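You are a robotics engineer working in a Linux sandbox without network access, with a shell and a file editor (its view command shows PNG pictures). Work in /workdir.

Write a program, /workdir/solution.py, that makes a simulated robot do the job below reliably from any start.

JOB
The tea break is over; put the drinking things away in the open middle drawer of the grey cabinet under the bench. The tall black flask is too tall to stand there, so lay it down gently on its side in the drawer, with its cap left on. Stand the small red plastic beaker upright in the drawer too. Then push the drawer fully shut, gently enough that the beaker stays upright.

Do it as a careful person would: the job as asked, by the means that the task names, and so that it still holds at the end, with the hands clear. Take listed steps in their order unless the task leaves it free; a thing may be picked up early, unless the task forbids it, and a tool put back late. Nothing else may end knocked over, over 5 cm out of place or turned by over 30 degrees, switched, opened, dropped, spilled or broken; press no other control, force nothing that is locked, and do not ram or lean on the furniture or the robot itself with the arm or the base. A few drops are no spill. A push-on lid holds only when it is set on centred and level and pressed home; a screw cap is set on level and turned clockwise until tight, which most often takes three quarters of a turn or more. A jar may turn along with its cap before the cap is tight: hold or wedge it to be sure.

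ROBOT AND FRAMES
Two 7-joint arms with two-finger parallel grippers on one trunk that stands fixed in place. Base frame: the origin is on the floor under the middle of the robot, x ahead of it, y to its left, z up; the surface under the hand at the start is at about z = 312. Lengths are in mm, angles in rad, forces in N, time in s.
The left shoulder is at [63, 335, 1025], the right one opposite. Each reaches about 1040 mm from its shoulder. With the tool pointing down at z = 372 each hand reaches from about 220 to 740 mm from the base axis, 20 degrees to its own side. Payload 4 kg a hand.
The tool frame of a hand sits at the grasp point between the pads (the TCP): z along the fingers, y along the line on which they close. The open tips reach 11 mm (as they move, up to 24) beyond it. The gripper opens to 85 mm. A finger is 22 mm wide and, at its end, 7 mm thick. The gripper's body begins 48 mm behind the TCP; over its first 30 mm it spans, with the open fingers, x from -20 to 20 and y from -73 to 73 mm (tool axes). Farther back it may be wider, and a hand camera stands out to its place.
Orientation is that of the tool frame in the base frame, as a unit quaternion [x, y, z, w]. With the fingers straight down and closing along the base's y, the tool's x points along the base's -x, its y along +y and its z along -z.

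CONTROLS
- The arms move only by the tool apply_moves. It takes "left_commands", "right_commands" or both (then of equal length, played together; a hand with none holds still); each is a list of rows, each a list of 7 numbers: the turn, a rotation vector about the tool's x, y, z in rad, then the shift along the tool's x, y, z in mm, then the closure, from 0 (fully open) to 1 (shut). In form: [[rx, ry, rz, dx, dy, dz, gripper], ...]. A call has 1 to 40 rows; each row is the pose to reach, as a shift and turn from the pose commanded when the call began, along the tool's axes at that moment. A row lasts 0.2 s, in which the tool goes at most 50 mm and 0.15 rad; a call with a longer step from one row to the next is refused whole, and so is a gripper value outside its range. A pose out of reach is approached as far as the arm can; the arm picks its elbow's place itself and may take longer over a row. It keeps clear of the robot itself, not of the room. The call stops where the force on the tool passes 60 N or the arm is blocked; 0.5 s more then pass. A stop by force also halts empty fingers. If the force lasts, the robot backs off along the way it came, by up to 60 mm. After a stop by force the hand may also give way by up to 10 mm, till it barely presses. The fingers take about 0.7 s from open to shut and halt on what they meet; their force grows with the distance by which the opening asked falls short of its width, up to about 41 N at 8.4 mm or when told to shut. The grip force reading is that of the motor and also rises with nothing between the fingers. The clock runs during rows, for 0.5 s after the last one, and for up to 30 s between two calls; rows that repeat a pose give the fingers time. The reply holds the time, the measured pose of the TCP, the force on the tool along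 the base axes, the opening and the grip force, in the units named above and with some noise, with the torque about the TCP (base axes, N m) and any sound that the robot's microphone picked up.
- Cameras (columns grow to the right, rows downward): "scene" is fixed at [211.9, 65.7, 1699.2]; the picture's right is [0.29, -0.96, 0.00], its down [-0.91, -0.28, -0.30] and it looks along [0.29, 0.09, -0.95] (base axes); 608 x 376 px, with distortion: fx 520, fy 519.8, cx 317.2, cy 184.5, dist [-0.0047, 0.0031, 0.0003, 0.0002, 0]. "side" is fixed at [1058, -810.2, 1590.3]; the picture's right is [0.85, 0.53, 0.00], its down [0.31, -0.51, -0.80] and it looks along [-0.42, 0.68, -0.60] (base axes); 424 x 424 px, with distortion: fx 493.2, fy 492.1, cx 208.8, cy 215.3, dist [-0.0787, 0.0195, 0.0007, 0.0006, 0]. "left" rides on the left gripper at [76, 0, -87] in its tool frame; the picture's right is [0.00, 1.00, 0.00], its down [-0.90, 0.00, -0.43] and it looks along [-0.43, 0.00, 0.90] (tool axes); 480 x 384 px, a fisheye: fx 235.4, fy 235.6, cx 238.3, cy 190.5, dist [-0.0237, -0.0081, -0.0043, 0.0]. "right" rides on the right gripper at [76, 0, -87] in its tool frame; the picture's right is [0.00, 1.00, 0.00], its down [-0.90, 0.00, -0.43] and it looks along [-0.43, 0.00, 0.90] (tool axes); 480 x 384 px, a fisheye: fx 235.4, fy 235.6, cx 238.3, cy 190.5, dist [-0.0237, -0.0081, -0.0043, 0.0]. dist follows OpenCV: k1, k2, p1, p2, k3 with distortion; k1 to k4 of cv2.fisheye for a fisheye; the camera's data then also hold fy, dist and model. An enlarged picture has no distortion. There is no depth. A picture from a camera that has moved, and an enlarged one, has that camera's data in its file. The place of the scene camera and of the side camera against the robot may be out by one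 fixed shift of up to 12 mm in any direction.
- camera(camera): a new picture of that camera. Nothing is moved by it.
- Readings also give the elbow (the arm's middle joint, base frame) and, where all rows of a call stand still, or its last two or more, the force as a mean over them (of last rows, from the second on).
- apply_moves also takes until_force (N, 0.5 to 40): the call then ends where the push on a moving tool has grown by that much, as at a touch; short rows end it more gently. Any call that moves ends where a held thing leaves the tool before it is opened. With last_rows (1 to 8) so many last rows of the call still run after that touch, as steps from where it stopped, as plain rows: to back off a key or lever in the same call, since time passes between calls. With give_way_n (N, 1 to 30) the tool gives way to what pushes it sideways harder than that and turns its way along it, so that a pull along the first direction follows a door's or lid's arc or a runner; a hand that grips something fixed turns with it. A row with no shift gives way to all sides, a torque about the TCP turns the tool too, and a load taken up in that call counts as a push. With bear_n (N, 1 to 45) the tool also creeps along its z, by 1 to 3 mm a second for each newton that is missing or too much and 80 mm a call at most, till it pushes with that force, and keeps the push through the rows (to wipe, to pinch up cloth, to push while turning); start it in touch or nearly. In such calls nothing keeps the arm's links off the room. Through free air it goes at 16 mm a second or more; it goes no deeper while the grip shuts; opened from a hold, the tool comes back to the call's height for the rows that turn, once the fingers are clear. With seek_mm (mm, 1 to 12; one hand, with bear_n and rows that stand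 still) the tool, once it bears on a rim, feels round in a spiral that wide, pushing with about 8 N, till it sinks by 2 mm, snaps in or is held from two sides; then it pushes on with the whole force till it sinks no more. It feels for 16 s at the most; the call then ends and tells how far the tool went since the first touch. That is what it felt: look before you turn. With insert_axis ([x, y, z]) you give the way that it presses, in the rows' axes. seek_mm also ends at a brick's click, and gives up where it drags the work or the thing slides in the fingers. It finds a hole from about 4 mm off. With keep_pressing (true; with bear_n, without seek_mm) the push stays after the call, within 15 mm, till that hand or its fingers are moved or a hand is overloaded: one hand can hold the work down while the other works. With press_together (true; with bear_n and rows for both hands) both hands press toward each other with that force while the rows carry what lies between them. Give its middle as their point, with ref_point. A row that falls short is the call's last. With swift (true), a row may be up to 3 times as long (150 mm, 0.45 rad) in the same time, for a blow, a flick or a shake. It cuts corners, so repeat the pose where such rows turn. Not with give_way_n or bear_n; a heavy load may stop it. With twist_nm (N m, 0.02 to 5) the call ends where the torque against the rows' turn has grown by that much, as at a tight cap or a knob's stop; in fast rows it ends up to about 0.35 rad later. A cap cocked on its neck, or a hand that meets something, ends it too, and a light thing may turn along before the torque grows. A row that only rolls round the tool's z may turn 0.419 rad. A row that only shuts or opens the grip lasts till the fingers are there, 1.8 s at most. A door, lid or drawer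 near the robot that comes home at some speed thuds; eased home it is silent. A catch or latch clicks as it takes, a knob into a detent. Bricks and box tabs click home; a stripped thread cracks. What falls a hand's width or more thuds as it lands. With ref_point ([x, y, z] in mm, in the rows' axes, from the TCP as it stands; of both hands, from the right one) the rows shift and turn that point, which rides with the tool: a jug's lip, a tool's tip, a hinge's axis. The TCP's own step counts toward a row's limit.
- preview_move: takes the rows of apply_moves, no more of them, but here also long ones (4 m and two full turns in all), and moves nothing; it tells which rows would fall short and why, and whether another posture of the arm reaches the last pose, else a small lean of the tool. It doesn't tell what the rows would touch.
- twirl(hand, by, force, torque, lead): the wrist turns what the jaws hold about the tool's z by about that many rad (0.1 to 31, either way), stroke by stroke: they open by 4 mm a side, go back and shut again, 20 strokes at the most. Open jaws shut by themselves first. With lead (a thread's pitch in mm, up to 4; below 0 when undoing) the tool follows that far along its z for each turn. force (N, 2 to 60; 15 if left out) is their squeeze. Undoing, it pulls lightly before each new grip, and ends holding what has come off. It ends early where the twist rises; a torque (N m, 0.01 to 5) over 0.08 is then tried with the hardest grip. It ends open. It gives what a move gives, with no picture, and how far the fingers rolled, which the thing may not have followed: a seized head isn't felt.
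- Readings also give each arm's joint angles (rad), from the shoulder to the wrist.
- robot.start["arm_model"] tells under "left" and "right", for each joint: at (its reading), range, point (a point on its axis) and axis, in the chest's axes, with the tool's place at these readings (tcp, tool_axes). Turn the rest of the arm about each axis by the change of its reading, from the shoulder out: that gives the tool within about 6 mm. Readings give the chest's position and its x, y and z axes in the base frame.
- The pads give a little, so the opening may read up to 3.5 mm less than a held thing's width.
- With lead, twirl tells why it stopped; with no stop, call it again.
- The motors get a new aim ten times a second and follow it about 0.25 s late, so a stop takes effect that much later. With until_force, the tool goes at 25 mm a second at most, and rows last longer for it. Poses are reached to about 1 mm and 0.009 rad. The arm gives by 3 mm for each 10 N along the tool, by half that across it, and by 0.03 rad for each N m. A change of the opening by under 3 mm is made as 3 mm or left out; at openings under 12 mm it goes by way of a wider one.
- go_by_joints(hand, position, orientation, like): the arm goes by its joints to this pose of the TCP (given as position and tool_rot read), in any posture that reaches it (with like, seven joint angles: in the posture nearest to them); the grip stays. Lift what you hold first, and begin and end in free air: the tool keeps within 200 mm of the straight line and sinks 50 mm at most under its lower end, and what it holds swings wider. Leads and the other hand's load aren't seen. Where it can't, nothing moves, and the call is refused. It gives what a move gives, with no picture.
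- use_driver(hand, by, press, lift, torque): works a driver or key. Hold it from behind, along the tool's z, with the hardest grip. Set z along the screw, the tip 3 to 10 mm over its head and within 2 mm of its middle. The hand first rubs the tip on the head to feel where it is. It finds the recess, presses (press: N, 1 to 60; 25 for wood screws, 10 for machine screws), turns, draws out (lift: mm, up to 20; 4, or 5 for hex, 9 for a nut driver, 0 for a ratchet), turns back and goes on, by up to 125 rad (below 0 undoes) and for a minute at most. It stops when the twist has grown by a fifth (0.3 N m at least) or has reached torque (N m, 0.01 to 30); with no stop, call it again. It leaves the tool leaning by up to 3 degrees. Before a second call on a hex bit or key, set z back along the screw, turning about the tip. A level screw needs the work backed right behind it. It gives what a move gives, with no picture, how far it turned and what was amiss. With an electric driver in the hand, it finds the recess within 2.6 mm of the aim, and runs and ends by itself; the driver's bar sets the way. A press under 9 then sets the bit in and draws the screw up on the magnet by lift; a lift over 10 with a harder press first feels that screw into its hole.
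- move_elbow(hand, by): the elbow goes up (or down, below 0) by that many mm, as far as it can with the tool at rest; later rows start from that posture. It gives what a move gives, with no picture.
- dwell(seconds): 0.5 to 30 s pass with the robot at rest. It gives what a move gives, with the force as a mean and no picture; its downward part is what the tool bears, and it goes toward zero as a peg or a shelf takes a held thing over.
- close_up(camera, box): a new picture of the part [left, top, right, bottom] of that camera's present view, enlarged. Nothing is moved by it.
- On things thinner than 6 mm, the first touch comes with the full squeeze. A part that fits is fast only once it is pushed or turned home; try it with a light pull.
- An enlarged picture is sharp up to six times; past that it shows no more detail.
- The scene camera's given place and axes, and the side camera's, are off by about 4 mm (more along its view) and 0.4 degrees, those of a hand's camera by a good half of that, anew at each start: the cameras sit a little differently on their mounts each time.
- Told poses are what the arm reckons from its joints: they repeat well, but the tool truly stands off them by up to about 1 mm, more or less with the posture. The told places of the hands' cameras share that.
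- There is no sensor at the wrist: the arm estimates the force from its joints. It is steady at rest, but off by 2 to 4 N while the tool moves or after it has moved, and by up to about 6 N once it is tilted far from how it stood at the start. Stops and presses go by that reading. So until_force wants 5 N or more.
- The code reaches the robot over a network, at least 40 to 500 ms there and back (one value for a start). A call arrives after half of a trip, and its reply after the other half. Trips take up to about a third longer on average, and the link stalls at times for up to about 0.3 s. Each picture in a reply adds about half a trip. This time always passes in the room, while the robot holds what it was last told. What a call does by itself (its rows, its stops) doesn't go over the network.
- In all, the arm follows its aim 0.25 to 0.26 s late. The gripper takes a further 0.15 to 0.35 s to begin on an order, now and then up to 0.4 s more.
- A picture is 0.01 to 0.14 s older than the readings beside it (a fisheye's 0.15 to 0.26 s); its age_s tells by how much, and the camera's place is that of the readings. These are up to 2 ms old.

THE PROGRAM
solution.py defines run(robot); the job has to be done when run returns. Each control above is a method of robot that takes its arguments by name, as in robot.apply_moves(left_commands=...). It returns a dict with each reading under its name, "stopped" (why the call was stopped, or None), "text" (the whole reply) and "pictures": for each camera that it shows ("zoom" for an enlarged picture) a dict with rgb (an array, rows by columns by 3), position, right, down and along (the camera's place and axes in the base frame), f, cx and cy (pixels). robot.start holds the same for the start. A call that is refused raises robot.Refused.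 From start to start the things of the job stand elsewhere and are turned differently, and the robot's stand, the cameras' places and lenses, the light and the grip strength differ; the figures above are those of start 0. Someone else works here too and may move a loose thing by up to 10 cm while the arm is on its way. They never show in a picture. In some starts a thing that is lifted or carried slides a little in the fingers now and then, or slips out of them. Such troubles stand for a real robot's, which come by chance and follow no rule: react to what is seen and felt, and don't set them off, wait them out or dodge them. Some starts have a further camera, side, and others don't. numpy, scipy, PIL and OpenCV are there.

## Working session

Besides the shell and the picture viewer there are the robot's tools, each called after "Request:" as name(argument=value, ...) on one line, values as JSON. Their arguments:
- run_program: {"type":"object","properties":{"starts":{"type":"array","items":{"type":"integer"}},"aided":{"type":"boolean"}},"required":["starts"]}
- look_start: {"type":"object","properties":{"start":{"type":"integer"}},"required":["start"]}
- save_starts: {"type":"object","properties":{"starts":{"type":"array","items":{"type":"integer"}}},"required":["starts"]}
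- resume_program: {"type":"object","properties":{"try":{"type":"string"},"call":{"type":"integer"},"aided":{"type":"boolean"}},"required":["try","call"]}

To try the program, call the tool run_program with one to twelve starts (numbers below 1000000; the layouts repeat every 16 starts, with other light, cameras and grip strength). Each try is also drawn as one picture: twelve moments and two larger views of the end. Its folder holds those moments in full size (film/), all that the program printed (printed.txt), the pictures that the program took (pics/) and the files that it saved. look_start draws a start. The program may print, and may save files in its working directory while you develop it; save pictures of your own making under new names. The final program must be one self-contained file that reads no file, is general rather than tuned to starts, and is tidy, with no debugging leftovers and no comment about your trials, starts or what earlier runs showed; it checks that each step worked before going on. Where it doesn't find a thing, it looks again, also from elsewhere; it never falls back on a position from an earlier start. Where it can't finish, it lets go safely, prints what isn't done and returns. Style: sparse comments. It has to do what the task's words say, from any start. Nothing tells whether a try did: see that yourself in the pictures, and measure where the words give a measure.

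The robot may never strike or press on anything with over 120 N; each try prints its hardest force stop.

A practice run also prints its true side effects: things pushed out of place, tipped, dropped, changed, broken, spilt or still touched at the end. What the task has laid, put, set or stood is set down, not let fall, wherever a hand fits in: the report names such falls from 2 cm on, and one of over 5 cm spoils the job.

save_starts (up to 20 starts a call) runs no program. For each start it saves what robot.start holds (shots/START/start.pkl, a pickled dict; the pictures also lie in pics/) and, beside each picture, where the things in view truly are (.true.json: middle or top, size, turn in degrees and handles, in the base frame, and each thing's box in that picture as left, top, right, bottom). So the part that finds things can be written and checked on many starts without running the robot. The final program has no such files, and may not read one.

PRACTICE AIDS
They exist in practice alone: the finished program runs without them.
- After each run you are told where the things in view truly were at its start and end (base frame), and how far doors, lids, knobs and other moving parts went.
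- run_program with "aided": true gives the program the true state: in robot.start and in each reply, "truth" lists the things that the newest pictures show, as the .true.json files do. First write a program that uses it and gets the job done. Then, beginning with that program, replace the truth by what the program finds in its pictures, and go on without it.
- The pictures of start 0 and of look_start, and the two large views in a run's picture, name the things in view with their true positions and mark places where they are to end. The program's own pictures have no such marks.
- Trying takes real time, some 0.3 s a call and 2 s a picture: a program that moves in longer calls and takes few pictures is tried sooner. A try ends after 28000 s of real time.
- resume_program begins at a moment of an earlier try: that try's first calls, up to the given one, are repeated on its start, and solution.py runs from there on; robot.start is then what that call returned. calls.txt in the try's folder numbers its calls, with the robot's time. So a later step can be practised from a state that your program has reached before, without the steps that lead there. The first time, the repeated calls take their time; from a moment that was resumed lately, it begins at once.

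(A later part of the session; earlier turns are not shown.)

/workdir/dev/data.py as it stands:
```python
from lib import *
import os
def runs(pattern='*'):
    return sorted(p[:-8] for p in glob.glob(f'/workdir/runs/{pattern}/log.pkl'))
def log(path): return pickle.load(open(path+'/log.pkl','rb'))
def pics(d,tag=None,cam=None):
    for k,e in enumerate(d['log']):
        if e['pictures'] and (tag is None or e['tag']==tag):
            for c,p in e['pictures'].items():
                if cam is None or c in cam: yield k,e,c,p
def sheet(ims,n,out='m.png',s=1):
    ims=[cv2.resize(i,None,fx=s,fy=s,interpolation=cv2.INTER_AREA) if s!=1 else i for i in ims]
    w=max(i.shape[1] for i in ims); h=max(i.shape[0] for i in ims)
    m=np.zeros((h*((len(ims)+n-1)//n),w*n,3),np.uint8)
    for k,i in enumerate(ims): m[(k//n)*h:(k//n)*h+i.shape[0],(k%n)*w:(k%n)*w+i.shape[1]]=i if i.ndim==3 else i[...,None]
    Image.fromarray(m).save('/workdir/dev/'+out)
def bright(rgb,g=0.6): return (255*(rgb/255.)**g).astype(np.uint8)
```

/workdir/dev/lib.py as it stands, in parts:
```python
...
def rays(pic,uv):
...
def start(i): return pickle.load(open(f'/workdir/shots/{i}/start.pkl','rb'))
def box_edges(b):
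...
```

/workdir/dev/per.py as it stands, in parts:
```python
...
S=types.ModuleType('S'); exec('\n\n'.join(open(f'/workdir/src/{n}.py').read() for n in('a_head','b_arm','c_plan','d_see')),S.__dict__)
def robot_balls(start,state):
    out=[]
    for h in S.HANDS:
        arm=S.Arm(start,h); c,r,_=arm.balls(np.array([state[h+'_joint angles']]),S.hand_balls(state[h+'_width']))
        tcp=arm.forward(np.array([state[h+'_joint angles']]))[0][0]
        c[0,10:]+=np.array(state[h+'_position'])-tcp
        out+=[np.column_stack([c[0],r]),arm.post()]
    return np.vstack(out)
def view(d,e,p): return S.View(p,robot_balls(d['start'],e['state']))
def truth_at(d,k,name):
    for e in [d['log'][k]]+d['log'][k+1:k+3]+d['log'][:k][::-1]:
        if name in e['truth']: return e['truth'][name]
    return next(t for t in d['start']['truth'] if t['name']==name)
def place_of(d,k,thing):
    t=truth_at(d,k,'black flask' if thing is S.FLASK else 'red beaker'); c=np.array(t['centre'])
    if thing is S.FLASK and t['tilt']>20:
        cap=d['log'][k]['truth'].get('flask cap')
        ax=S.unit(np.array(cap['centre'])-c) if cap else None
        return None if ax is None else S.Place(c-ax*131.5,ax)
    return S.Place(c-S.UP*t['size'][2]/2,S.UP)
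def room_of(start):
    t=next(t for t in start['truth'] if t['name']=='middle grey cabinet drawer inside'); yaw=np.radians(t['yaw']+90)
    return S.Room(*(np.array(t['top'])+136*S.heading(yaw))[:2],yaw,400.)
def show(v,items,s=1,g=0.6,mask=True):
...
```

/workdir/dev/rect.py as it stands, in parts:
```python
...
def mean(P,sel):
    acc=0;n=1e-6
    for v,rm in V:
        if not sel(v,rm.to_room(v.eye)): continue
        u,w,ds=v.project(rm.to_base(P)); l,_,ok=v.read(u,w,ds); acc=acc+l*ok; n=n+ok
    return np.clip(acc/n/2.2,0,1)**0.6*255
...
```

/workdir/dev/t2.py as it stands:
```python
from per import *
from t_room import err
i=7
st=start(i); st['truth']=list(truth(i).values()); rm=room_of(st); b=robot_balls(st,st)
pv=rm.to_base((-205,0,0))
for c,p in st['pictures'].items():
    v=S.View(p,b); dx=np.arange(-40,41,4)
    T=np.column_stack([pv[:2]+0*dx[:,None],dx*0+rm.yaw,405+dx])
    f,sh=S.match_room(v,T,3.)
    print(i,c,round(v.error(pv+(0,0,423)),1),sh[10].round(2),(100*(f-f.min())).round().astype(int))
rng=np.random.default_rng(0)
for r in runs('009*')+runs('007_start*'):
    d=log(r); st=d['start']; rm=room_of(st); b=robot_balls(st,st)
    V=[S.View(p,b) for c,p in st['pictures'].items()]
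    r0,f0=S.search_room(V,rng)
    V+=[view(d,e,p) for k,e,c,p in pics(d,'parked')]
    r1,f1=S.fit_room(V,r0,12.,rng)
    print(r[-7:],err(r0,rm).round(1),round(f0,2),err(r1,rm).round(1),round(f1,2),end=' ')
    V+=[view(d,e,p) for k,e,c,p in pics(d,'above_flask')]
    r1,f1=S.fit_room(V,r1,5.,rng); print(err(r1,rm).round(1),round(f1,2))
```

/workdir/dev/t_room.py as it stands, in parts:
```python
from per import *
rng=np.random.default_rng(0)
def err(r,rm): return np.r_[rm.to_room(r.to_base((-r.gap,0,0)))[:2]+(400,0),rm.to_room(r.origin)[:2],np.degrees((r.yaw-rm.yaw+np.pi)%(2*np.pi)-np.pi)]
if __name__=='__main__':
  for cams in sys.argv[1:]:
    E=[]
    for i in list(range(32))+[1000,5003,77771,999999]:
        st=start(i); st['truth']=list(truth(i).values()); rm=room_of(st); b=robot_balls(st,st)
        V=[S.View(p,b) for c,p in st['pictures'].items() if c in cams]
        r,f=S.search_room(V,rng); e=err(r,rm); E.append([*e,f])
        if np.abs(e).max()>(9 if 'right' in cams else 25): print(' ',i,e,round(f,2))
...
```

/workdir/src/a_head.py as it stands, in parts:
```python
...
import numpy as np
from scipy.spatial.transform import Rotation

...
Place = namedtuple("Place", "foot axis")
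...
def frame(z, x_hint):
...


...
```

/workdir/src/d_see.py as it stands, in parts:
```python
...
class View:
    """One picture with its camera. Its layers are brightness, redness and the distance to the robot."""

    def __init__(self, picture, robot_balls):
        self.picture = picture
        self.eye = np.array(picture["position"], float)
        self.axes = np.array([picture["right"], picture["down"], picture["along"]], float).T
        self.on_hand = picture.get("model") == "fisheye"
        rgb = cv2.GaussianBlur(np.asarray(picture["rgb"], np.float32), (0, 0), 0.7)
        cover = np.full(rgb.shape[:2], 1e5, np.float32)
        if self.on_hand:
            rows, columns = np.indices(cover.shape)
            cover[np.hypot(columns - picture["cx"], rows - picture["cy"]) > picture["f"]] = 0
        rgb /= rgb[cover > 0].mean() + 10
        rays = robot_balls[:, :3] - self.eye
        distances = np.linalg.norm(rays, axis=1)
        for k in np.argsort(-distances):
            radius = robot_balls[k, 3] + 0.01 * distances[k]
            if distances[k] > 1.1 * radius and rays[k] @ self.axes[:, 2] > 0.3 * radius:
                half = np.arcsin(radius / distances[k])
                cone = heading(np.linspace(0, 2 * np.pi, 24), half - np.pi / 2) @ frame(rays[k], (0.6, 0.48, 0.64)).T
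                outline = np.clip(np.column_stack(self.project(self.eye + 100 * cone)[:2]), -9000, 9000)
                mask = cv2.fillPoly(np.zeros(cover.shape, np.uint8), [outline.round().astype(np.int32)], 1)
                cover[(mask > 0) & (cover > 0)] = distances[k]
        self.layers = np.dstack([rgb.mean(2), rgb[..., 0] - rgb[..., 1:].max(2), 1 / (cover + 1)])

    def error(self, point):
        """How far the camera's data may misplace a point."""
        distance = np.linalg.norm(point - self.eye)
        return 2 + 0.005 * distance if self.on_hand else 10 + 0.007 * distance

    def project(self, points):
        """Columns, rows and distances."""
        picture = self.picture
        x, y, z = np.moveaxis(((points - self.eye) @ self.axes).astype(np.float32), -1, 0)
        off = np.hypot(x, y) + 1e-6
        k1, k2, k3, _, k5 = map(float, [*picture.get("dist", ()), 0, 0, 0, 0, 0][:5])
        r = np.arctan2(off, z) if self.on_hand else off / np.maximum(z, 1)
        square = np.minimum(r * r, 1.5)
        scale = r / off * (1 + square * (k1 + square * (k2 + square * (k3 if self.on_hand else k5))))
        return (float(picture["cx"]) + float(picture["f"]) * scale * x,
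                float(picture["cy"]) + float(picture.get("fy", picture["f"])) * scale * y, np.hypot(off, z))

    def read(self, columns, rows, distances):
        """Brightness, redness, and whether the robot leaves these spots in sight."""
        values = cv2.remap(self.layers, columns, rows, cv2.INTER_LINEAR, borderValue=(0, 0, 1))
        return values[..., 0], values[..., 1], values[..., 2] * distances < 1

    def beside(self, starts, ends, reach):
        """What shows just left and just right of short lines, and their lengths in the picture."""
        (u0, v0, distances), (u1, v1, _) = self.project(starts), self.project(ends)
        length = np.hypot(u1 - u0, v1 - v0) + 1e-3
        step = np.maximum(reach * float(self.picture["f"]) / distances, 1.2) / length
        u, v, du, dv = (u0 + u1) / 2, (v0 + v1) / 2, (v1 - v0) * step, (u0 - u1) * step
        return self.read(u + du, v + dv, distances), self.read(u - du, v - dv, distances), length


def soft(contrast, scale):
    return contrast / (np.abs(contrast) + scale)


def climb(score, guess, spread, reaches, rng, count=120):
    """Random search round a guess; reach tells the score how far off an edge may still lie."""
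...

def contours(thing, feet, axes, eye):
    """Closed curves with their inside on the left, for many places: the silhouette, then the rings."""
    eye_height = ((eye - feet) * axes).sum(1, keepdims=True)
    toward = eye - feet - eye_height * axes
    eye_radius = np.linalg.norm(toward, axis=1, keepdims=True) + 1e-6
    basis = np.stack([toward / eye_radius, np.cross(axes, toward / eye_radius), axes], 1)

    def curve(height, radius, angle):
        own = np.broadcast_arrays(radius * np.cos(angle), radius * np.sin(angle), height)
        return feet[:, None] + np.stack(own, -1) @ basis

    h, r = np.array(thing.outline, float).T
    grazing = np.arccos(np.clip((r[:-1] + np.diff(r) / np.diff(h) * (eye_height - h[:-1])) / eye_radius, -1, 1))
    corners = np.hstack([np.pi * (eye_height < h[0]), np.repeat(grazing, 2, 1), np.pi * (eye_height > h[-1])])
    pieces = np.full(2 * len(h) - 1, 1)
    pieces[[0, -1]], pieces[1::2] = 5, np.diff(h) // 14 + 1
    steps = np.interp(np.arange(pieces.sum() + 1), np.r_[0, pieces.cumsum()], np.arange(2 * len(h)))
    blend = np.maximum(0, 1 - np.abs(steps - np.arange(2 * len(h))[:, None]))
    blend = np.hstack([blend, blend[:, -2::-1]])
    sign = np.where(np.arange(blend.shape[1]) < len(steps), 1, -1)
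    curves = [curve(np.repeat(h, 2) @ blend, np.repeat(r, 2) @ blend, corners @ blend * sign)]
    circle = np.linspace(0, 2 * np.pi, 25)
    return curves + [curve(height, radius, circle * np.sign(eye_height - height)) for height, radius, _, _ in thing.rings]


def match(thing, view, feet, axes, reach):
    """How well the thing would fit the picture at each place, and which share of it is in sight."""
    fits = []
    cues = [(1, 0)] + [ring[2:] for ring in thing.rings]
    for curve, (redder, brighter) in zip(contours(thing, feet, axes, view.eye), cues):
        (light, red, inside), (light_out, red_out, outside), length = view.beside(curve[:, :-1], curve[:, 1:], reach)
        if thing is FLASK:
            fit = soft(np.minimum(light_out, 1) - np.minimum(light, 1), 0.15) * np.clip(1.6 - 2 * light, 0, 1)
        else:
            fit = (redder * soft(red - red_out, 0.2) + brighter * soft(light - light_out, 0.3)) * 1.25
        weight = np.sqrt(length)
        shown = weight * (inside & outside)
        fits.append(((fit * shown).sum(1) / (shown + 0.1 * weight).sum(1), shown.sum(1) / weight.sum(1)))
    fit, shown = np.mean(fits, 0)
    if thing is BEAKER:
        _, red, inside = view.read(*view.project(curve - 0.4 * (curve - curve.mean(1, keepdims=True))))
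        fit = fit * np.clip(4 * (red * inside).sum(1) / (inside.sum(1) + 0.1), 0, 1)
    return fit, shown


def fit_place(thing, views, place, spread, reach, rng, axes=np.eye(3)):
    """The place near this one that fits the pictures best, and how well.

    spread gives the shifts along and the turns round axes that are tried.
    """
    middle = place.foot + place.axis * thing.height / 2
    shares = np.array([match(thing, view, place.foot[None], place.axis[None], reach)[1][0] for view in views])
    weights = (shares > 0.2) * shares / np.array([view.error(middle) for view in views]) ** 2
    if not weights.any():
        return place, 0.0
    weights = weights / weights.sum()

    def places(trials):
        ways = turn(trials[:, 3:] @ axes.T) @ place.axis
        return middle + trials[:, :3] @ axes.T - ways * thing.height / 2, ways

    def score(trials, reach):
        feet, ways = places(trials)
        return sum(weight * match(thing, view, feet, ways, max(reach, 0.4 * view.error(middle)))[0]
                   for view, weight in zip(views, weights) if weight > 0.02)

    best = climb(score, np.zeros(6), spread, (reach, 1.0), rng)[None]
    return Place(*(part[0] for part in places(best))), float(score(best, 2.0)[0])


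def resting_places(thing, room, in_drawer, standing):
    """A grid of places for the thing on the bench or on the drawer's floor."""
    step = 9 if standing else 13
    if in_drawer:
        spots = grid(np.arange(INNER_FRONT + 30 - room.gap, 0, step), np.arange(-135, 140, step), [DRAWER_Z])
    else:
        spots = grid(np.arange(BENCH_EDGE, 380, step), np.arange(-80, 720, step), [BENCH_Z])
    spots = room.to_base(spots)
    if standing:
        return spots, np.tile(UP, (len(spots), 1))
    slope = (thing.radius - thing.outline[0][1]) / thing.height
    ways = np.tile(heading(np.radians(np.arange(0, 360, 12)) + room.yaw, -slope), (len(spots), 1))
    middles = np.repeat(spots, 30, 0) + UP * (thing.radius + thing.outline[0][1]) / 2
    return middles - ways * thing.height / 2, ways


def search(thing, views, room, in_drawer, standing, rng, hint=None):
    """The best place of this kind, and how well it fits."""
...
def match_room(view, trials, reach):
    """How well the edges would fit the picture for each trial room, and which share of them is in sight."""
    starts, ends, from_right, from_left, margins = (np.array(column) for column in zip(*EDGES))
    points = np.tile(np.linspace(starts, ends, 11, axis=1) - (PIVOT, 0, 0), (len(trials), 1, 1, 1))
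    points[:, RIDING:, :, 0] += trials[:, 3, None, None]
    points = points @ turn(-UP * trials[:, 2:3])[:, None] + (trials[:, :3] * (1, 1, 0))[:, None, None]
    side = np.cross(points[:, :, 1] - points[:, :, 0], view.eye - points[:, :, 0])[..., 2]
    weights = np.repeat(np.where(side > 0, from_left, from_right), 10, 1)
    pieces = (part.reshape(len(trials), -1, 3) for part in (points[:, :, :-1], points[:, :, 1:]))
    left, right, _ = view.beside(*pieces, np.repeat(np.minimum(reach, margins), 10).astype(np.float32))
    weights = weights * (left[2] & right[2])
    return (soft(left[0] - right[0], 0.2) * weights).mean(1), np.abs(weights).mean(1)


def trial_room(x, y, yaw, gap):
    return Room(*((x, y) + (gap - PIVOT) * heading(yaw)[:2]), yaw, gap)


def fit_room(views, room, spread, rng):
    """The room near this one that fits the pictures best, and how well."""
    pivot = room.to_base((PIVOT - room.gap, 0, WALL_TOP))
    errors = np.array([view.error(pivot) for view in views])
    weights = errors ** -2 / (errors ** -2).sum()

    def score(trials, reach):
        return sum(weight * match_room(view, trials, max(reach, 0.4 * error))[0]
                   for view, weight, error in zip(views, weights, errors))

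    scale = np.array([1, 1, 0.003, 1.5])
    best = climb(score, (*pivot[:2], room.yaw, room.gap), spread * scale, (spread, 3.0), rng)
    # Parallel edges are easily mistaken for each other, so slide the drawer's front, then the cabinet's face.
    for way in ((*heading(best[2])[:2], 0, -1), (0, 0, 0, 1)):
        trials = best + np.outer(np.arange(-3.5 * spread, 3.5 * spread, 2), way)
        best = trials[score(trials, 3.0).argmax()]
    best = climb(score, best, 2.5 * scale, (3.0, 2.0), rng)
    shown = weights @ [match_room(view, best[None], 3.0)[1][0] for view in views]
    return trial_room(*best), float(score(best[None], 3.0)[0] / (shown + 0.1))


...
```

```bash
cd /workdir; python3 - <<'E'
s=open('src/d_see.py').read()
old="        best = trials[score(trials, 3.0).argmax()]\n"
new='''        votes = sum(maximum_filter1d(match_room(view, trials, 3.0)[0], int(error / 4) * 2 + 1)
                    for view, error in zip(views, errors))
        best = trials[(votes + score(trials, 3.0)).argmax()]
'''
assert old in s; s=s.replace(old,new)
s=s.replace("    def __init__(self, picture, robot_balls):\n        self.picture = picture\n","    def __init__(self, picture, on_hand, robot_balls):\n        self.picture, self.on_hand = picture, on_hand\n")
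s=s.replace('        self.on_hand = picture.get("model") == "fisheye"\n','        self.fisheye = picture.get("model") == "fisheye"\n')
s=s.replace("        if self.on_hand:\n            rows","        if self.fisheye:\n            rows")
s=s.replace("np.arctan2(off, z) if self.on_hand","np.arctan2(off, z) if self.fisheye").replace("k3 if self.on_hand","k3 if self.fisheye")
s=s.replace('*picture.get("dist", ()), 0','*picture.get("dist", ()), 0')
open('src/d_see.py','w').write(s)
s=open('src/a_head.py').read()
s=s.replace("from scipy.spatial","from scipy.ndimage import maximum_filter1d\nfrom scipy.spatial")
open('src/a_head.py','w').write(s)
import re
for f in('dev/per.py','dev/t_room.py','dev/t2.py'):
    s=open(f).read()
    s=s.replace("S.View(p,b)","S.View(p,c in S.HANDS,b)").replace("S.View(p,robot_balls","S.View(p,e['args']['camera'] in S.HANDS,robot_balls")
    open(f,'w').write(s)
E
cd dev; python3 t_room.py scene,left,right; cat > t_things.py <<'E'
from per import *
rng=np.random.default_rng(0)
R={}
for r in runs(sys.argv[1]):
    d=log(r); rm=room_of(d['start'])
    def test(name,T,L,drawer,standing):
        k=L[-1][0]; V=[view(d,e,p) for _,e,c,p in L]; tr=place_of(d,k,T)
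        if tr is None: return
        t=time.time(); pl,f=S.search(T,V,rm,drawer,standing,rng)
        e=(pl.foot+pl.axis*T.height/2-tr.foot-tr.axis*T.height/2)@rm.axes; ang=np.degrees(np.arccos(min(1,pl.axis@tr.axis)))
        R.setdefault((T.name,name),[]).append([np.linalg.norm(e),ang,f,time.time()-t])
        if np.linalg.norm(e)>(22 if 'scene only' in name else 8) or ang>6: print(r[-10:],T.name,name,e,round(ang),round(f,2))
    for T in(S.FLASK,S.BEAKER):
        test('parked',T,list(pics(d,'parked')),False,True)
        test('scene only',T,list(pics(d,'parked',('scene',))),False,True)
        L=list(pics(d,'see_'+T.name,S.HANDS))
        for j,x in enumerate(L[-3:]): test(f'near{j}',T,[x],False,True)
        L=list(pics(d,'put_'+T.name))
        if L: test('put',T,L,True,T is S.BEAKER); test('put scene only',T,L[1:],True,T is S.BEAKER)
for k,v in R.items():
    v=np.array(v); print(k,len(v),'err med/max',np.median(v[:,0]).round(1),v[:,0].max().round(1),'ang',v[:,1].max().round(1),'fit min/med',v[:,2].min().round(2),np.median(v[:,2]).round(2),'t',v[:,3].mean().round(1))
E
python3 t_things.py '00[79]*' 2>&1 | tail -40
```

```text
  7 [-6.9   1.39 -9.68  0.58 -0.12] 0.37
  19 [-11.    -0.35  -7.78  -2.36  -0.29] 0.53
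scene,left,right median [-1.59  0.82 -0.76 -0.23 -0.11  0.47] mad [2.07 2.35 2.34 2.08 0.13 0.05] minfit 0.37
Traceback (most recent call last):
  File "/workdir/dev/t_things.py", line 14, in <module>
    test('parked',T,list(pics(d,'parked')),False,True)
    ~~~~^^^^^^^^^^^^^^^^^^^^^^^^^^^^^^^^^^^^^^^^^^^^^^
  File "/workdir/dev/t_things.py", line 9, in test
    t=time.time(); pl,f=S.search(T,V,rm,drawer,standing,rng)
                        ~~~~~~~~^^^^^^^^^^^^^^^^^^^^^^^^^^^^
  File "<string>", line 596, in search
  File "<string>", line 596, in <genexpr>
  File "<string>", line 567, in fit_place
  File "<string>", line 483, in climb
  File "<string>", line 564, in score
  File "<string>", line 564, in <genexpr>
  File "<string>", line 531, in match
  File "<string>", line 471, in beside
  File "<string>", line 462, in read
cv2.error: OpenCV(4.12.0) /io/opencv/modules/imgproc/src/imgwarp.cpp:1821: error: (-215:Assertion failed) ((map1.type() == CV_32FC2 || map1.type() == CV_16SC2) && map2.empty()) || (map1.type() == CV_32FC1 && map2.type() == CV_32FC1) in function 'remap'
```

```bash
cd /workdir; python3 - <<'E'
s=open('src/d_see.py').read()
s=s.replace('''values = cv2.remap(self.layers, columns, rows, cv2.INTER_LINEAR, borderValue=(0, 0, 1))''','''values = cv2.remap(self.layers, np.float32(columns), np.float32(rows), cv2.INTER_LINEAR, borderValue=(0, 0, 1))''')
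s=s.replace(".astype(np.float32))\n    weights = weights * (left",")\n    weights = weights * (left")
open('src/d_see.py','w').write(s)
E
cd dev;python3 t_things.py '00[79]*' 2>&1 | tail -40
```

```text
07_start17 flask scene only [290.09  65.09   0.5 ] 0 0.33
07_start17 flask near0 [ 9.95 17.77  0.5 ] 0 0.54
07_start17 flask near1 [ 3.85 10.54  0.5 ] 0 0.56
07_start17 flask near2 [ 3.97 10.16  0.5 ] 0 0.53
07_start17 beaker put scene only [-152.75 -217.96    0.  ] 0 0.0
07_start19 flask parked [ 8.54 -0.77  0.5 ] 0 0.58
07_start19 beaker parked [ 8.76 -0.58  0.  ] 0 0.47
07_start19 beaker put scene only [21.11 -8.88  0.  ] 0 0.46
09_start18 flask near0 [ 6.43 10.01  0.5 ] 0 0.53
09_start18 flask near1 [5.33 7.04 0.5 ] 0 0.6
09_start18 flask put scene only [159.4  -35.87   1.5 ] 178 0.14
09_start18 beaker put scene only [-22.71  -7.21   0.  ] 0 0.13
09_start20 flask near0 [4.17 7.37 0.5 ] 0 0.56
09_start21 flask near0 [9.89 4.64 0.5 ] 0 0.5
09_start21 beaker near0 [-15.26  -2.16   0.  ] 0 0.22
09_start22 beaker parked [ 5.48 -6.26  0.  ] 0 0.39
09_start23 flask parked [-5.74 -5.72  0.5 ] 0 0.34
09_start23 beaker put scene only [-57.74 -59.66   0.  ] 0 0.01
09_start26 flask near0 [ 7.47 10.95  0.5 ] 0 0.54
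09_start26 flask near1 [ 7.21 11.6   0.5 ] 0 0.62
09_start26 flask near2 [5.35 9.79 0.5 ] 0 0.49
09_start26 flask put scene only [ 9.48 -3.01  0.5 ] 180 0.65
09_start26 beaker parked [ 5.21 -7.5   0.  ] 0 0.5
('flask', 'parked') 14 err med/max 4.6 8.6 ang 0.0 fit min/med 0.32 0.46 t 0.3
('flask', 'scene only') 14 err med/max 9.0 297.3 ang 0.0 fit min/med 0.33 0.53 t 0.1
('flask', 'near0') 10 err med/max 7.5 20.4 ang 0.0 fit min/med 0.5 0.58 t 0.1
('flask', 'near1') 10 err med/max 5.3 13.7 ang 0.0 fit min/med 0.49 0.59 t 0.1
('flask', 'near2') 10 err med/max 5.1 11.2 ang 0.0 fit min/med 0.42 0.51 t 0.1
('flask', 'put') 10 err med/max 3.8 7.3 ang 1.0 fit min/med 0.36 0.42 t 0.5
('flask', 'put scene only') 10 err med/max 7.3 163.4 ang 179.8 fit min/med 0.14 0.73 t 0.3
('beaker', 'parked') 14 err med/max 4.2 9.1 ang 0.0 fit min/med 0.39 0.45 t 0.6
('beaker', 'scene only') 14 err med/max 6.8 14.7 ang 0.0 fit min/med 0.47 0.49 t 0.2
('beaker', 'near0') 10 err med/max 3.5 15.4 ang 0.0 fit min/med 0.22 0.54 t 0.2
('beaker', 'near1') 10 err med/max 3.0 4.8 ang 0.0 fit min/med 0.33 0.53 t 0.2
('beaker', 'near2') 10 err med/max 3.2 4.2 ang 0.0 fit min/med 0.29 0.4 t 0.2
('beaker', 'put') 10 err med/max 3.9 5.7 ang 0.0 fit min/med 0.36 0.42 t 0.2
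('beaker', 'put scene only') 10 err med/max 10.7 266.2 ang 0.0 fit min/med 0.0 0.45 t 0.1
```

```bash
cd /workdir/dev; cat > t3.py <<'E'
from per import *
rng=np.random.default_rng(0); ims=[]
for r,T,js in(('007_start17',S.FLASK,(0,2)),('009_start26',S.FLASK,(0,2)),('009_start21',S.BEAKER,(0,)),('009_start21',S.FLASK,(0,))):
    d=log('/workdir/runs/'+r); rm=room_of(d['start']); L=list(pics(d,'see_'+T.name,S.HANDS))[-3:]
    for j in js:
        k,e,c,p=L[j]; v=view(d,e,p); tr=place_of(d,k,T); pl,f=S.search(T,[v],rm,False,True,rng)
        print(r,j,(pl.foot-tr.foot)@Rot.from_quat(e['state'][c+'_tool_rot']).as_matrix(),f,S.match(T,v,tr.foot[None],tr.axis[None],2.)[0])
        ims.append(show(v,[(T,tr,(0,255,0)),(T,pl,(255,255,0))],1.5,0.6,False)[:,130:590])
sheet(ims,3)
E
python3 t3.py
```

```text
007_start17 0 [ 0.54 -5.74 23.74] 0.5136120319366455 [0.19]
007_start17 2 [ 0.53 -4.27  9.43] 0.5278742909431458 [0.33]
009_start26 0 [ 0.5   1.71 23.44] 0.5584126114845276 [0.25]
009_start26 2 [ 0.5   0.69 10.86] 0.5043598413467407 [0.07]
009_start21 0 [-15.35   0.86   0.04] 0.22097522020339966 [0.28]
009_start21 0 [ 0.47 -0.05 10.88] 0.4989182949066162 [0.38]
```

View /workdir/dev/m.png

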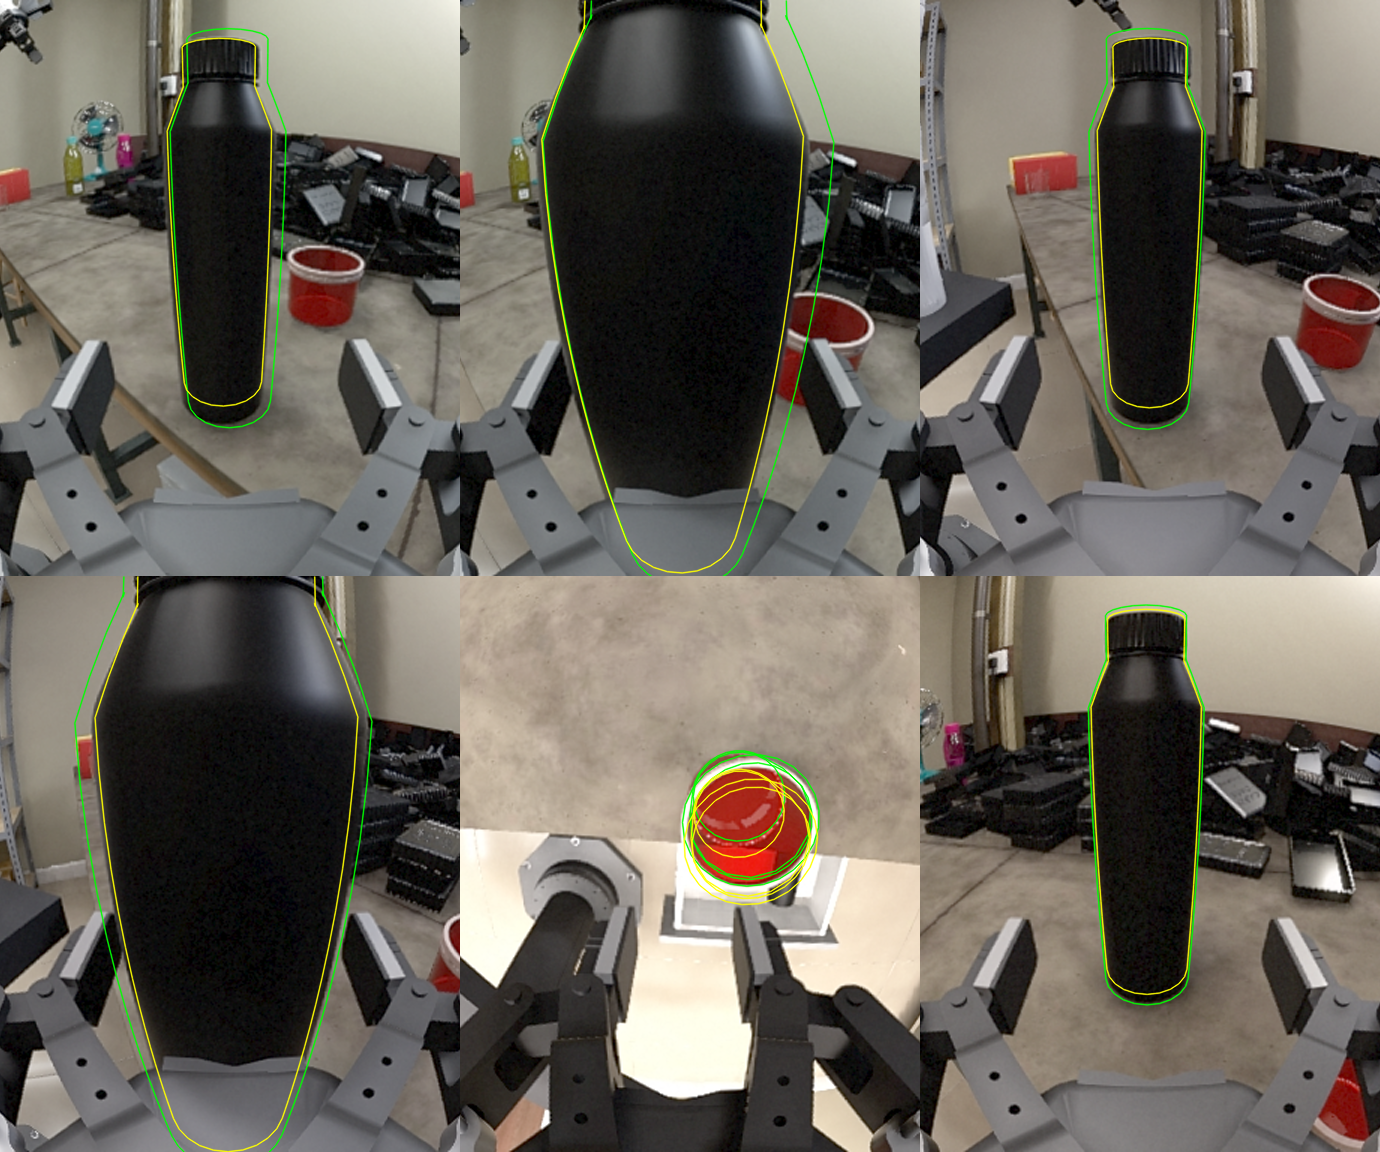

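```bash
cd /workdir/dev; cat > t4.py <<'E'
from per import *
ims=[]
for r,tag in(('009_start26','see_flask'),('009_start21','see_flask'),('009_start22','parked'),('009_start24','put_flask')):
    d=log('/workdir/runs/'+r); k,e,c,p=list(pics(d,tag,S.HANDS))[0]; v=view(d,e,p)
    P=np.array(e['state'][c+'_position']); R=Rot.from_quat(e['state'][c+'_tool_rot']).as_matrix(); print((v.eye-P)@R,e['state'][c+'_width'],p['cx'],p['cy'],p['f'])
    s=3; im=show(v,[],s,0.5,False)
    for sg in(-1,1):
        for a,b in box_edges((-11,11,sg*42.6,sg*49.6,-26.5,11)):
            uv=(np.column_stack(v.project(np.linspace(a,b,8)@R.T+P)[:2])+.5)*s-.5
            for q in uv: cv2.circle(im,(int(q[0]),int(q[1])),1,(0,255,0),-1)
    ims.append(im[210*s:,90*s:390*s])
sheet(ims,2)
E
python3 t4.py
```

```text
[ 74.4    0.64 -86.51] 85.1 238.3 190.5 235.4
[ 74.64   0.49 -86.68] 85.2 238.3 190.5 235.4
[ 75.64   1.23 -87.59] 85.3 238.3 190.5 235.4
[ 76.21  -0.45 -86.34] 85.3 238.3 190.5 235.4
```

View /workdir/dev/m.png

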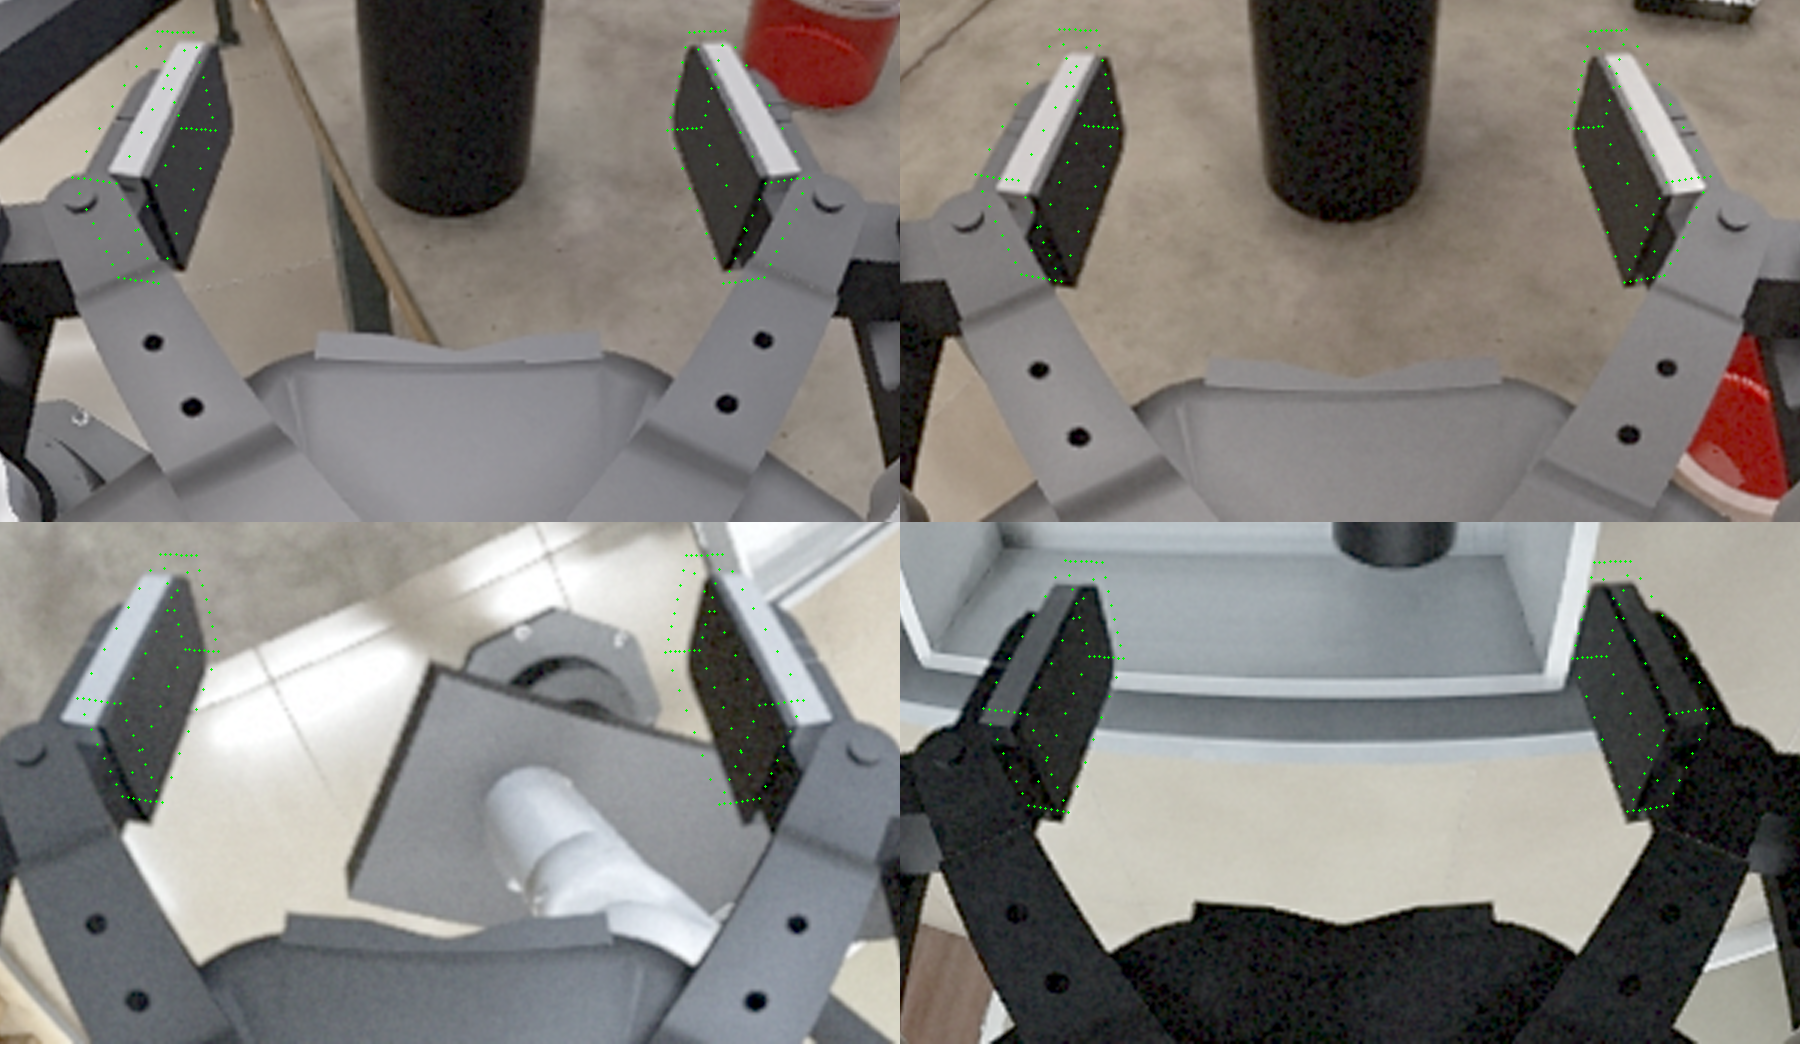

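```bash
cd /workdir/dev; cat > fitgrip.py <<'E'
from per import *
from scipy.optimize import minimize
d=log('/workdir/runs/009_start24'); k,e,c,p=list(pics(d,'put_flask',S.HANDS))[0]
def pose(st,c): return np.array(st[c+'_position']),Rot.from_quat(st[c+'_tool_rot']).as_matrix()
P,R=pose(e['state'],c)
pts=[((1056,584),0,11),((1097,586),0,11),((1115,655),0,-11),((1067,820),0,-11),((1035,828),0,19.5),((1112,962),0,19.5),((1196,903),2,-48),((1262,907),2,-48),((1346,926),2,-48)]
M=[]
for (X,Y),ax,val in pts:
    q={**p,**{k:np.array(p[k]) for k in('position','right','down','along','dist')}}
    r=rays(q,np.array([(X-899.5)/3+89.5,(Y-521.5)/3+209.5]))@R; o=(q['position']-P)@R
    M.append(o+r*(val-o[ax])/r[ax])
M=np.array(M); print(M); M[-1,1]=0
seg=[(0,1),(1,2),(2,3),(4,5),(6,7),(7,8)]
cams=[]
for i in list(range(32))+[1000,5003,77771,999999]:
    st=start(i)
    for c in S.HANDS: cams.append((S.View(st['pictures'][c],True,np.zeros((0,4))),*pose(st,c)))
def score(M,cam,sh,reach):
    v,P,R=cam; L=np.array([np.linspace(M[a],M[b],7) for a,b in seg]); L=np.vstack([L,L[:,::-1]*(1,-1,1)])
    Q=(L-sh[:,None,None])@R.T+P; n=len(sh)
    l,r,ln=v.beside(Q[:,:,:-1].reshape(n,-1,3),Q[:,:,1:].reshape(n,-1,3),reach)
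    return np.abs(S.soft(l[0]-r[0],.2).reshape(n,-1,6).mean(2)).mean(1)
rng=np.random.default_rng(0)
for it in range(4):
    O=np.array([S.climb(lambda t,r:score(M,cam,t,r),(0,0,0),(3,3,3),(3,.5),rng) for cam in cams])
    F=np.array([score(M,cam,o[None],.5)[0] for cam,o in zip(cams,O)])
    good=F>np.percentile(F,15); mean=O[good].mean(0); M=M-mean*(1,0,1); O-=mean*(1,0,1)
    print('mean',mean,'std',O[good].std(0),'max',np.abs(O).max(0),'fit',np.percentile(F,[0,10,50,90]))
    def mk(x):
        N=M.copy(); N[:6,1:]+=x[:12].reshape(6,2); N[6:,0]+=x[12:15]; N[1:4,1]=N[1:4,1].mean(); return N
    cost=lambda x:-np.mean([score(mk(x),cam,o[None],.5)[0] for cam,o,g in zip(cams[::2]+cams[1::6],[*O[::2],*O[1::6]],[*good[::2],*good[1::6]]) if g])+2e-4*(x@x)
    o=minimize(cost,np.zeros(15),method='BFGS',options=dict(eps=.15,maxiter=8)); M=mk(o.x); print(o.fun)
print(M.round(1).tolist()); print(np.cov(O[good].T))
E
time python3 fitgrip.py
```

```text
[[ 11.   -48.88   3.88]
 [ 11.   -41.33   3.91]
 [-11.   -44.57  11.83]
 [-11.   -42.48 -28.07]
 [ 19.5  -30.85 -50.1 ]
 [ 19.5  -19.88 -63.55]
 [  4.   -17.06 -48.  ]
 [  4.19  -9.61 -48.  ]
 [ -0.32  -0.4  -48.  ]]
mean [-0.34  0.64 -3.14] std [1.82 1.59 2.65] max [4.64 4.29 6.8 ] fit [0.33 0.41 0.57 0.63]
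-0.5663324365122879
mean [ 0.05  0.63 -0.09] std [1.78 1.6  2.66] max [4.83 4.39 6.69] fit [0.33 0.44 0.58 0.64]
-0.578422378355451
mean [ 0.31  0.65 -0.21] std [1.79 1.62 2.63] max [4.09 4.41 6.63] fit [0.36 0.46 0.59 0.65]
-0.5804276440736298
mean [ 0.14  0.65 -0.12] std [1.82 1.62 2.67] max [4.67 4.44 6.71] fit [0.35 0.43 0.59 0.65]
-0.5815355230044228
[[10.9, -48.4, 8.3], [10.9, -43.2, 9.1], [-11.1, -43.2, 14.1], [-11.1, -43.2, -24.6], [19.4, -31.2, -47.1], [19.4, -20.3, -60.2], [3.3, -17.1, -44.4], [3.6, -9.6, -44.4], [-0.6, 0.0, -44.4]]
[[ 3.37 -0.16 -2.51]
 [-0.16  2.67 -0.29]
 [-2.51 -0.29  7.27]]
real	0m23.426s
user	0m23.360s
sys	0m0.192s
```

```bash
cd /workdir; python3 - <<'E'
s=open('src/d_see.py').read()
s=s.replace("    def __init__(self, picture, on_hand, robot_balls):","    def __init__(self, picture, on_hand, robot_balls, shift=0.0):")
s=s.replace('np.array(picture["position"], float)','np.array(picture["position"], float) + shift')
s=s.replace("return 2 + 0.005 * distance if self.on_hand","return 1.5 + 0.005 * distance if self.on_hand")
old="def contours("
new='''# Straight pieces of one half of the open gripper's outline as its camera sees it, in the tool frame.
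GRIPPER = np.array([
    [(11, -48.4, 8.3), (11, -43.2, 9.1)], [(11, -43.2, 9.1), (-11, -43.2, 14.1)],
    [(-11, -43.2, 14.1), (-11, -43.2, -24.6)], [(19.4, -31.2, -47.1), (19.4, -20.3, -60.2)],
    [(3.3, -17.1, -44.4), (3.6, -9.6, -44.4)], [(3.6, -9.6, -44.4), (-0.6, 0, -44.4)],
])


def mount_error(shots, rng):
    """How far a hand's camera sits from its given place, from (view, TCP, tool axes) with open fingers."""
    lines = np.linspace(*np.vstack([GRIPPER, GRIPPER * (1, -1, 1)]).transpose(1, 0, 2), 7, axis=1)
    spread = np.array([2.0, 2.0, 3.0])

    def score(trials, reach):
        total = -0.005 * ((trials / spread) ** 2).sum(1)
        for view, p, rot in shots:
            left, right, _ = view.beside((lines - trials[:, None, None]) @ rot.T + p, reach)
            total += np.abs(soft(left[0] - right[0], 0.2).mean(2)).mean(1)
        return total

    return climb(score, np.zeros(3), 1.5 * spread, (3.0, 0.5), rng)


def contours('''
s=s.replace(old,new)
a=s.index("    def read(self"); b=s.index("def soft(")
s=s[:a]+'''    def read(self, columns, rows, distances):
        """Brightness, redness, and whether the robot leaves these spots in sight."""
        maps = (np.float32(part).reshape(len(part), -1) for part in (columns, rows))
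        values = cv2.remap(self.layers, *maps, cv2.INTER_LINEAR, borderValue=(0, 0, 1)).reshape(*columns.shape, 3)
        return values[..., 0], values[..., 1], values[..., 2] * distances < 1

    def beside(self, curves, reach):
        """What shows left and right of each piece of the curves, and the pieces' lengths in the picture."""
        u, v, distances = self.project(curves)
        du, dv, distances = np.diff(u), np.diff(v), distances[..., 1:]
        u, v, length = u[..., 1:] - du / 2, v[..., 1:] - dv / 2, np.hypot(du, dv) + 1e-3
        step = np.maximum(reach * float(self.picture["f"]) / distances, 1.2) / length
        return (self.read(u + dv * step, v - du * step, distances),
                self.read(u - dv * step, v + du * step, distances), length)


'''+s[b:]
s=s.replace("view.beside(curve[:, :-1], curve[:, 1:], reach)","view.beside(curve, reach)")
s=s.replace('''            fit = soft(np.minimum(light_out, 1) - np.minimum(light, 1), 0.15) * np.clip(1.6 - 2 * light, 0, 1)
''','''            deeper = view.beside(curve, max(reach, 9.0))[0][0]
            fit = soft(light_out - light, 0.15) * np.clip(1.6 - 2 * deeper, 0, 1)
''')
s=s.replace("brighter * soft(light - light_out, 0.3)) * 1.25","brighter * min(1, 3 / reach) * soft(light - light_out, 0.3)) * 1.25")
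a=s.index("    weights = np.repeat(np.where(side"); b=s.index("def trial_room")
s=s[:a]+'''    left, right, _ = view.beside(points, np.minimum(reach, margins)[:, None])
    weights = np.where(side > 0, from_left, from_right)[..., None] * (left[2] & right[2])
    return (soft(left[0] - right[0], 0.2) * weights).mean((1, 2)), np.abs(weights).mean((1, 2))


'''+s[b:]
old=s[s.index("    best = climb(score, np.zeros(6)"):s.index("def resting_places")]
new='''    ends = np.array([climb(score, np.zeros(6), spread, (first, 1.0), rng) for first in (reach, reach / 3)])
    fits = score(ends, 2.0)
    return Place(*(part[fits.argmax()] for part in places(ends))), float(fits.max())


'''
s=s.replace(old,new)
open('src/d_see.py','w').write(s)
s=open('dev/per.py').read()
a=s.index("def view("); b=s.index("def truth_at")
s=s[:a]+'''def pose(st,c): return np.array(st[c+'_position']),Rot.from_quat(st[c+'_tool_rot']).as_matrix()
NOB=np.zeros((0,4))
def mounts(d):
    if 'mount' not in d:
        d['mount']={}
        for h in S.HANDS:
            shots=[(S.View(d['start']['pictures'][h],True,NOB),*pose(d['start'],h))]+[(S.View(p,True,NOB),*pose(e['state'],h)) for k,e,c,p in list(pics(d,None,(h,)))[:2] if e['state'][h+'_width']>84]
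            d['mount'][h]=S.mount_error(shots,np.random.default_rng(0))
    return d['mount']
def view(d,e,p):
    c=e['args']['camera']
    return S.View(p,c in S.HANDS,robot_balls(d['start'],e['state']),pose(e['state'],c)[1]@mounts(d)[c] if c in S.HANDS else 0.)
def start_views(st,cams=('scene','left','right','side')):
    d=dict(start=st,log=[]); return [view(d,dict(args=dict(camera=c),state=st),p) for c,p in st['pictures'].items() if c in cams]
'''+s[b:]
open('dev/per.py','w').write(s)
s=open('dev/t_room.py').read()
s=s.replace("V=[S.View(p,c in S.HANDS,b) for c,p in st['pictures'].items() if c in cams]","V=start_views(st,cams)")
open('dev/t_room.py','w').write(s)
s=open('dev/t_things.py').read()
s=s.replace("test(f'near{j}',T,[x],False,True)","test(f'near{j}',T,[x],False,True,pose(x[1]['state'],x[2])[1])").replace("drawer,standing):","drawer,standing,ax=None):").replace("@rm.axes;","@(rm.axes if ax is None else ax);")
s=s.replace("f,time.time()-t])","f,time.time()-t,*e])").replace("'t',v[:,3].mean().round(1))","'t',v[:,3].mean().round(1),'bias',np.median(v[:,4:],0).round(1),'std',v[:,4:].std(0).round(1))")
open('dev/t_things.py','w').write(s)
E
cd dev; python3 t_room.py scene,left,right & python3 t_things.py '00[79]*' 2>&1 | tail -40; wait
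```

```text
07_start17 flask scene only [285.14  59.35   0.5 ] 0 0.35
07_start17 flask near0 [ 0.51 -4.29  6.82] 0 0.57
07_start17 beaker put scene only [-162.03 -220.15    0.  ] 0 0.0
07_start19 beaker put scene only [21.44 -7.98  0.  ] 0 0.47
09_start18 flask put scene only [159.97 -35.44   1.5 ] 178 0.14
09_start18 beaker put scene only [-22.7   -7.21   0.  ] 0 0.13
09_start22 beaker parked [ 7.06 -4.54  0.  ] 0 0.42
09_start23 beaker put scene only [-89.37 -66.35   0.  ] 0 0.0
09_start26 flask put scene only [ 9.51 -2.39  0.5 ] 180 0.67
('flask', 'parked') 14 err med/max 2.7 6.2 ang 0.0 fit min/med 0.52 0.56 t 0.4 bias [ 1.8 -0.3  0.5] std [1.8 1.7 0. ]
('flask', 'scene only') 14 err med/max 8.7 291.2 ang 0.0 fit min/med 0.35 0.53 t 0.2 bias [-5.5  1.8  0.5] std [75.3 15.5  0. ]
('flask', 'near0') 10 err med/max 4.1 8.1 ang 0.0 fit min/med 0.57 0.62 t 0.1 bias [ 0.5 -0.6  4. ] std [0.  1.2 1.7]
('flask', 'near1') 10 err med/max 4.9 7.4 ang 0.0 fit min/med 0.6 0.62 t 0.2 bias [ 0.5 -0.5  4.8] std [0.  1.1 2. ]
('flask', 'near2') 10 err med/max 1.9 5.6 ang 0.0 fit min/med 0.45 0.53 t 0.2 bias [ 0.5 -0.1  1.9] std [0.  1.2 1.4]
('flask', 'put') 10 err med/max 3.1 3.9 ang 0.6 fit min/med 0.72 0.75 t 0.8 bias [2.7 0.9 0.5] std [0.9 1.2 0.5]
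('flask', 'put scene only') 10 err med/max 7.7 163.9 ang 180.0 fit min/med 0.14 0.78 t 0.4 bias [ 2.9 -0.1  0.5] std [47.8 12.3  0.5]
('beaker', 'parked') 14 err med/max 4.0 8.4 ang 0.0 fit min/med 0.42 0.46 t 0.5 bias [2.8 0.6 0. ] std [1.7 3.  0. ]
('beaker', 'scene only') 14 err med/max 6.3 18.4 ang 0.0 fit min/med 0.42 0.44 t 0.2 bias [0.6 1.3 0. ] std [6.4 4.  0. ]
('beaker', 'near0') 10 err med/max 2.1 4.4 ang 0.0 fit min/med 0.5 0.54 t 0.2 bias [ 1.6 -0.1 -0. ] std [1.7 0.8 0.1]
('beaker', 'near1') 10 err med/max 2.3 4.9 ang 0.0 fit min/med 0.46 0.54 t 0.2 bias [ 1.9  0.  -0. ] std [1.8 0.9 0. ]
('beaker', 'near2') 10 err med/max 3.0 5.2 ang 0.0 fit min/med 0.43 0.47 t 0.2 bias [2.3 0.2 0. ] std [1.7 1.2 0.1]
('beaker', 'put') 10 err med/max 2.4 4.6 ang 0.0 fit min/med 0.37 0.42 t 0.2 bias [-1.1 -0.7  0. ] std [1.3 2.  0. ]
('beaker', 'put scene only') 10 err med/max 10.5 273.4 ang 0.0 fit min/med 0.0 0.45 t 0.2 bias [-0.1 -4.   0. ] std [54.8 66.2  0. ]
scene,left,right median [-1.48  1.56 -0.49  0.1  -0.11  0.48] mad [2.1  1.68 2.52 2.13 0.21 0.05] minfit 0.37
```

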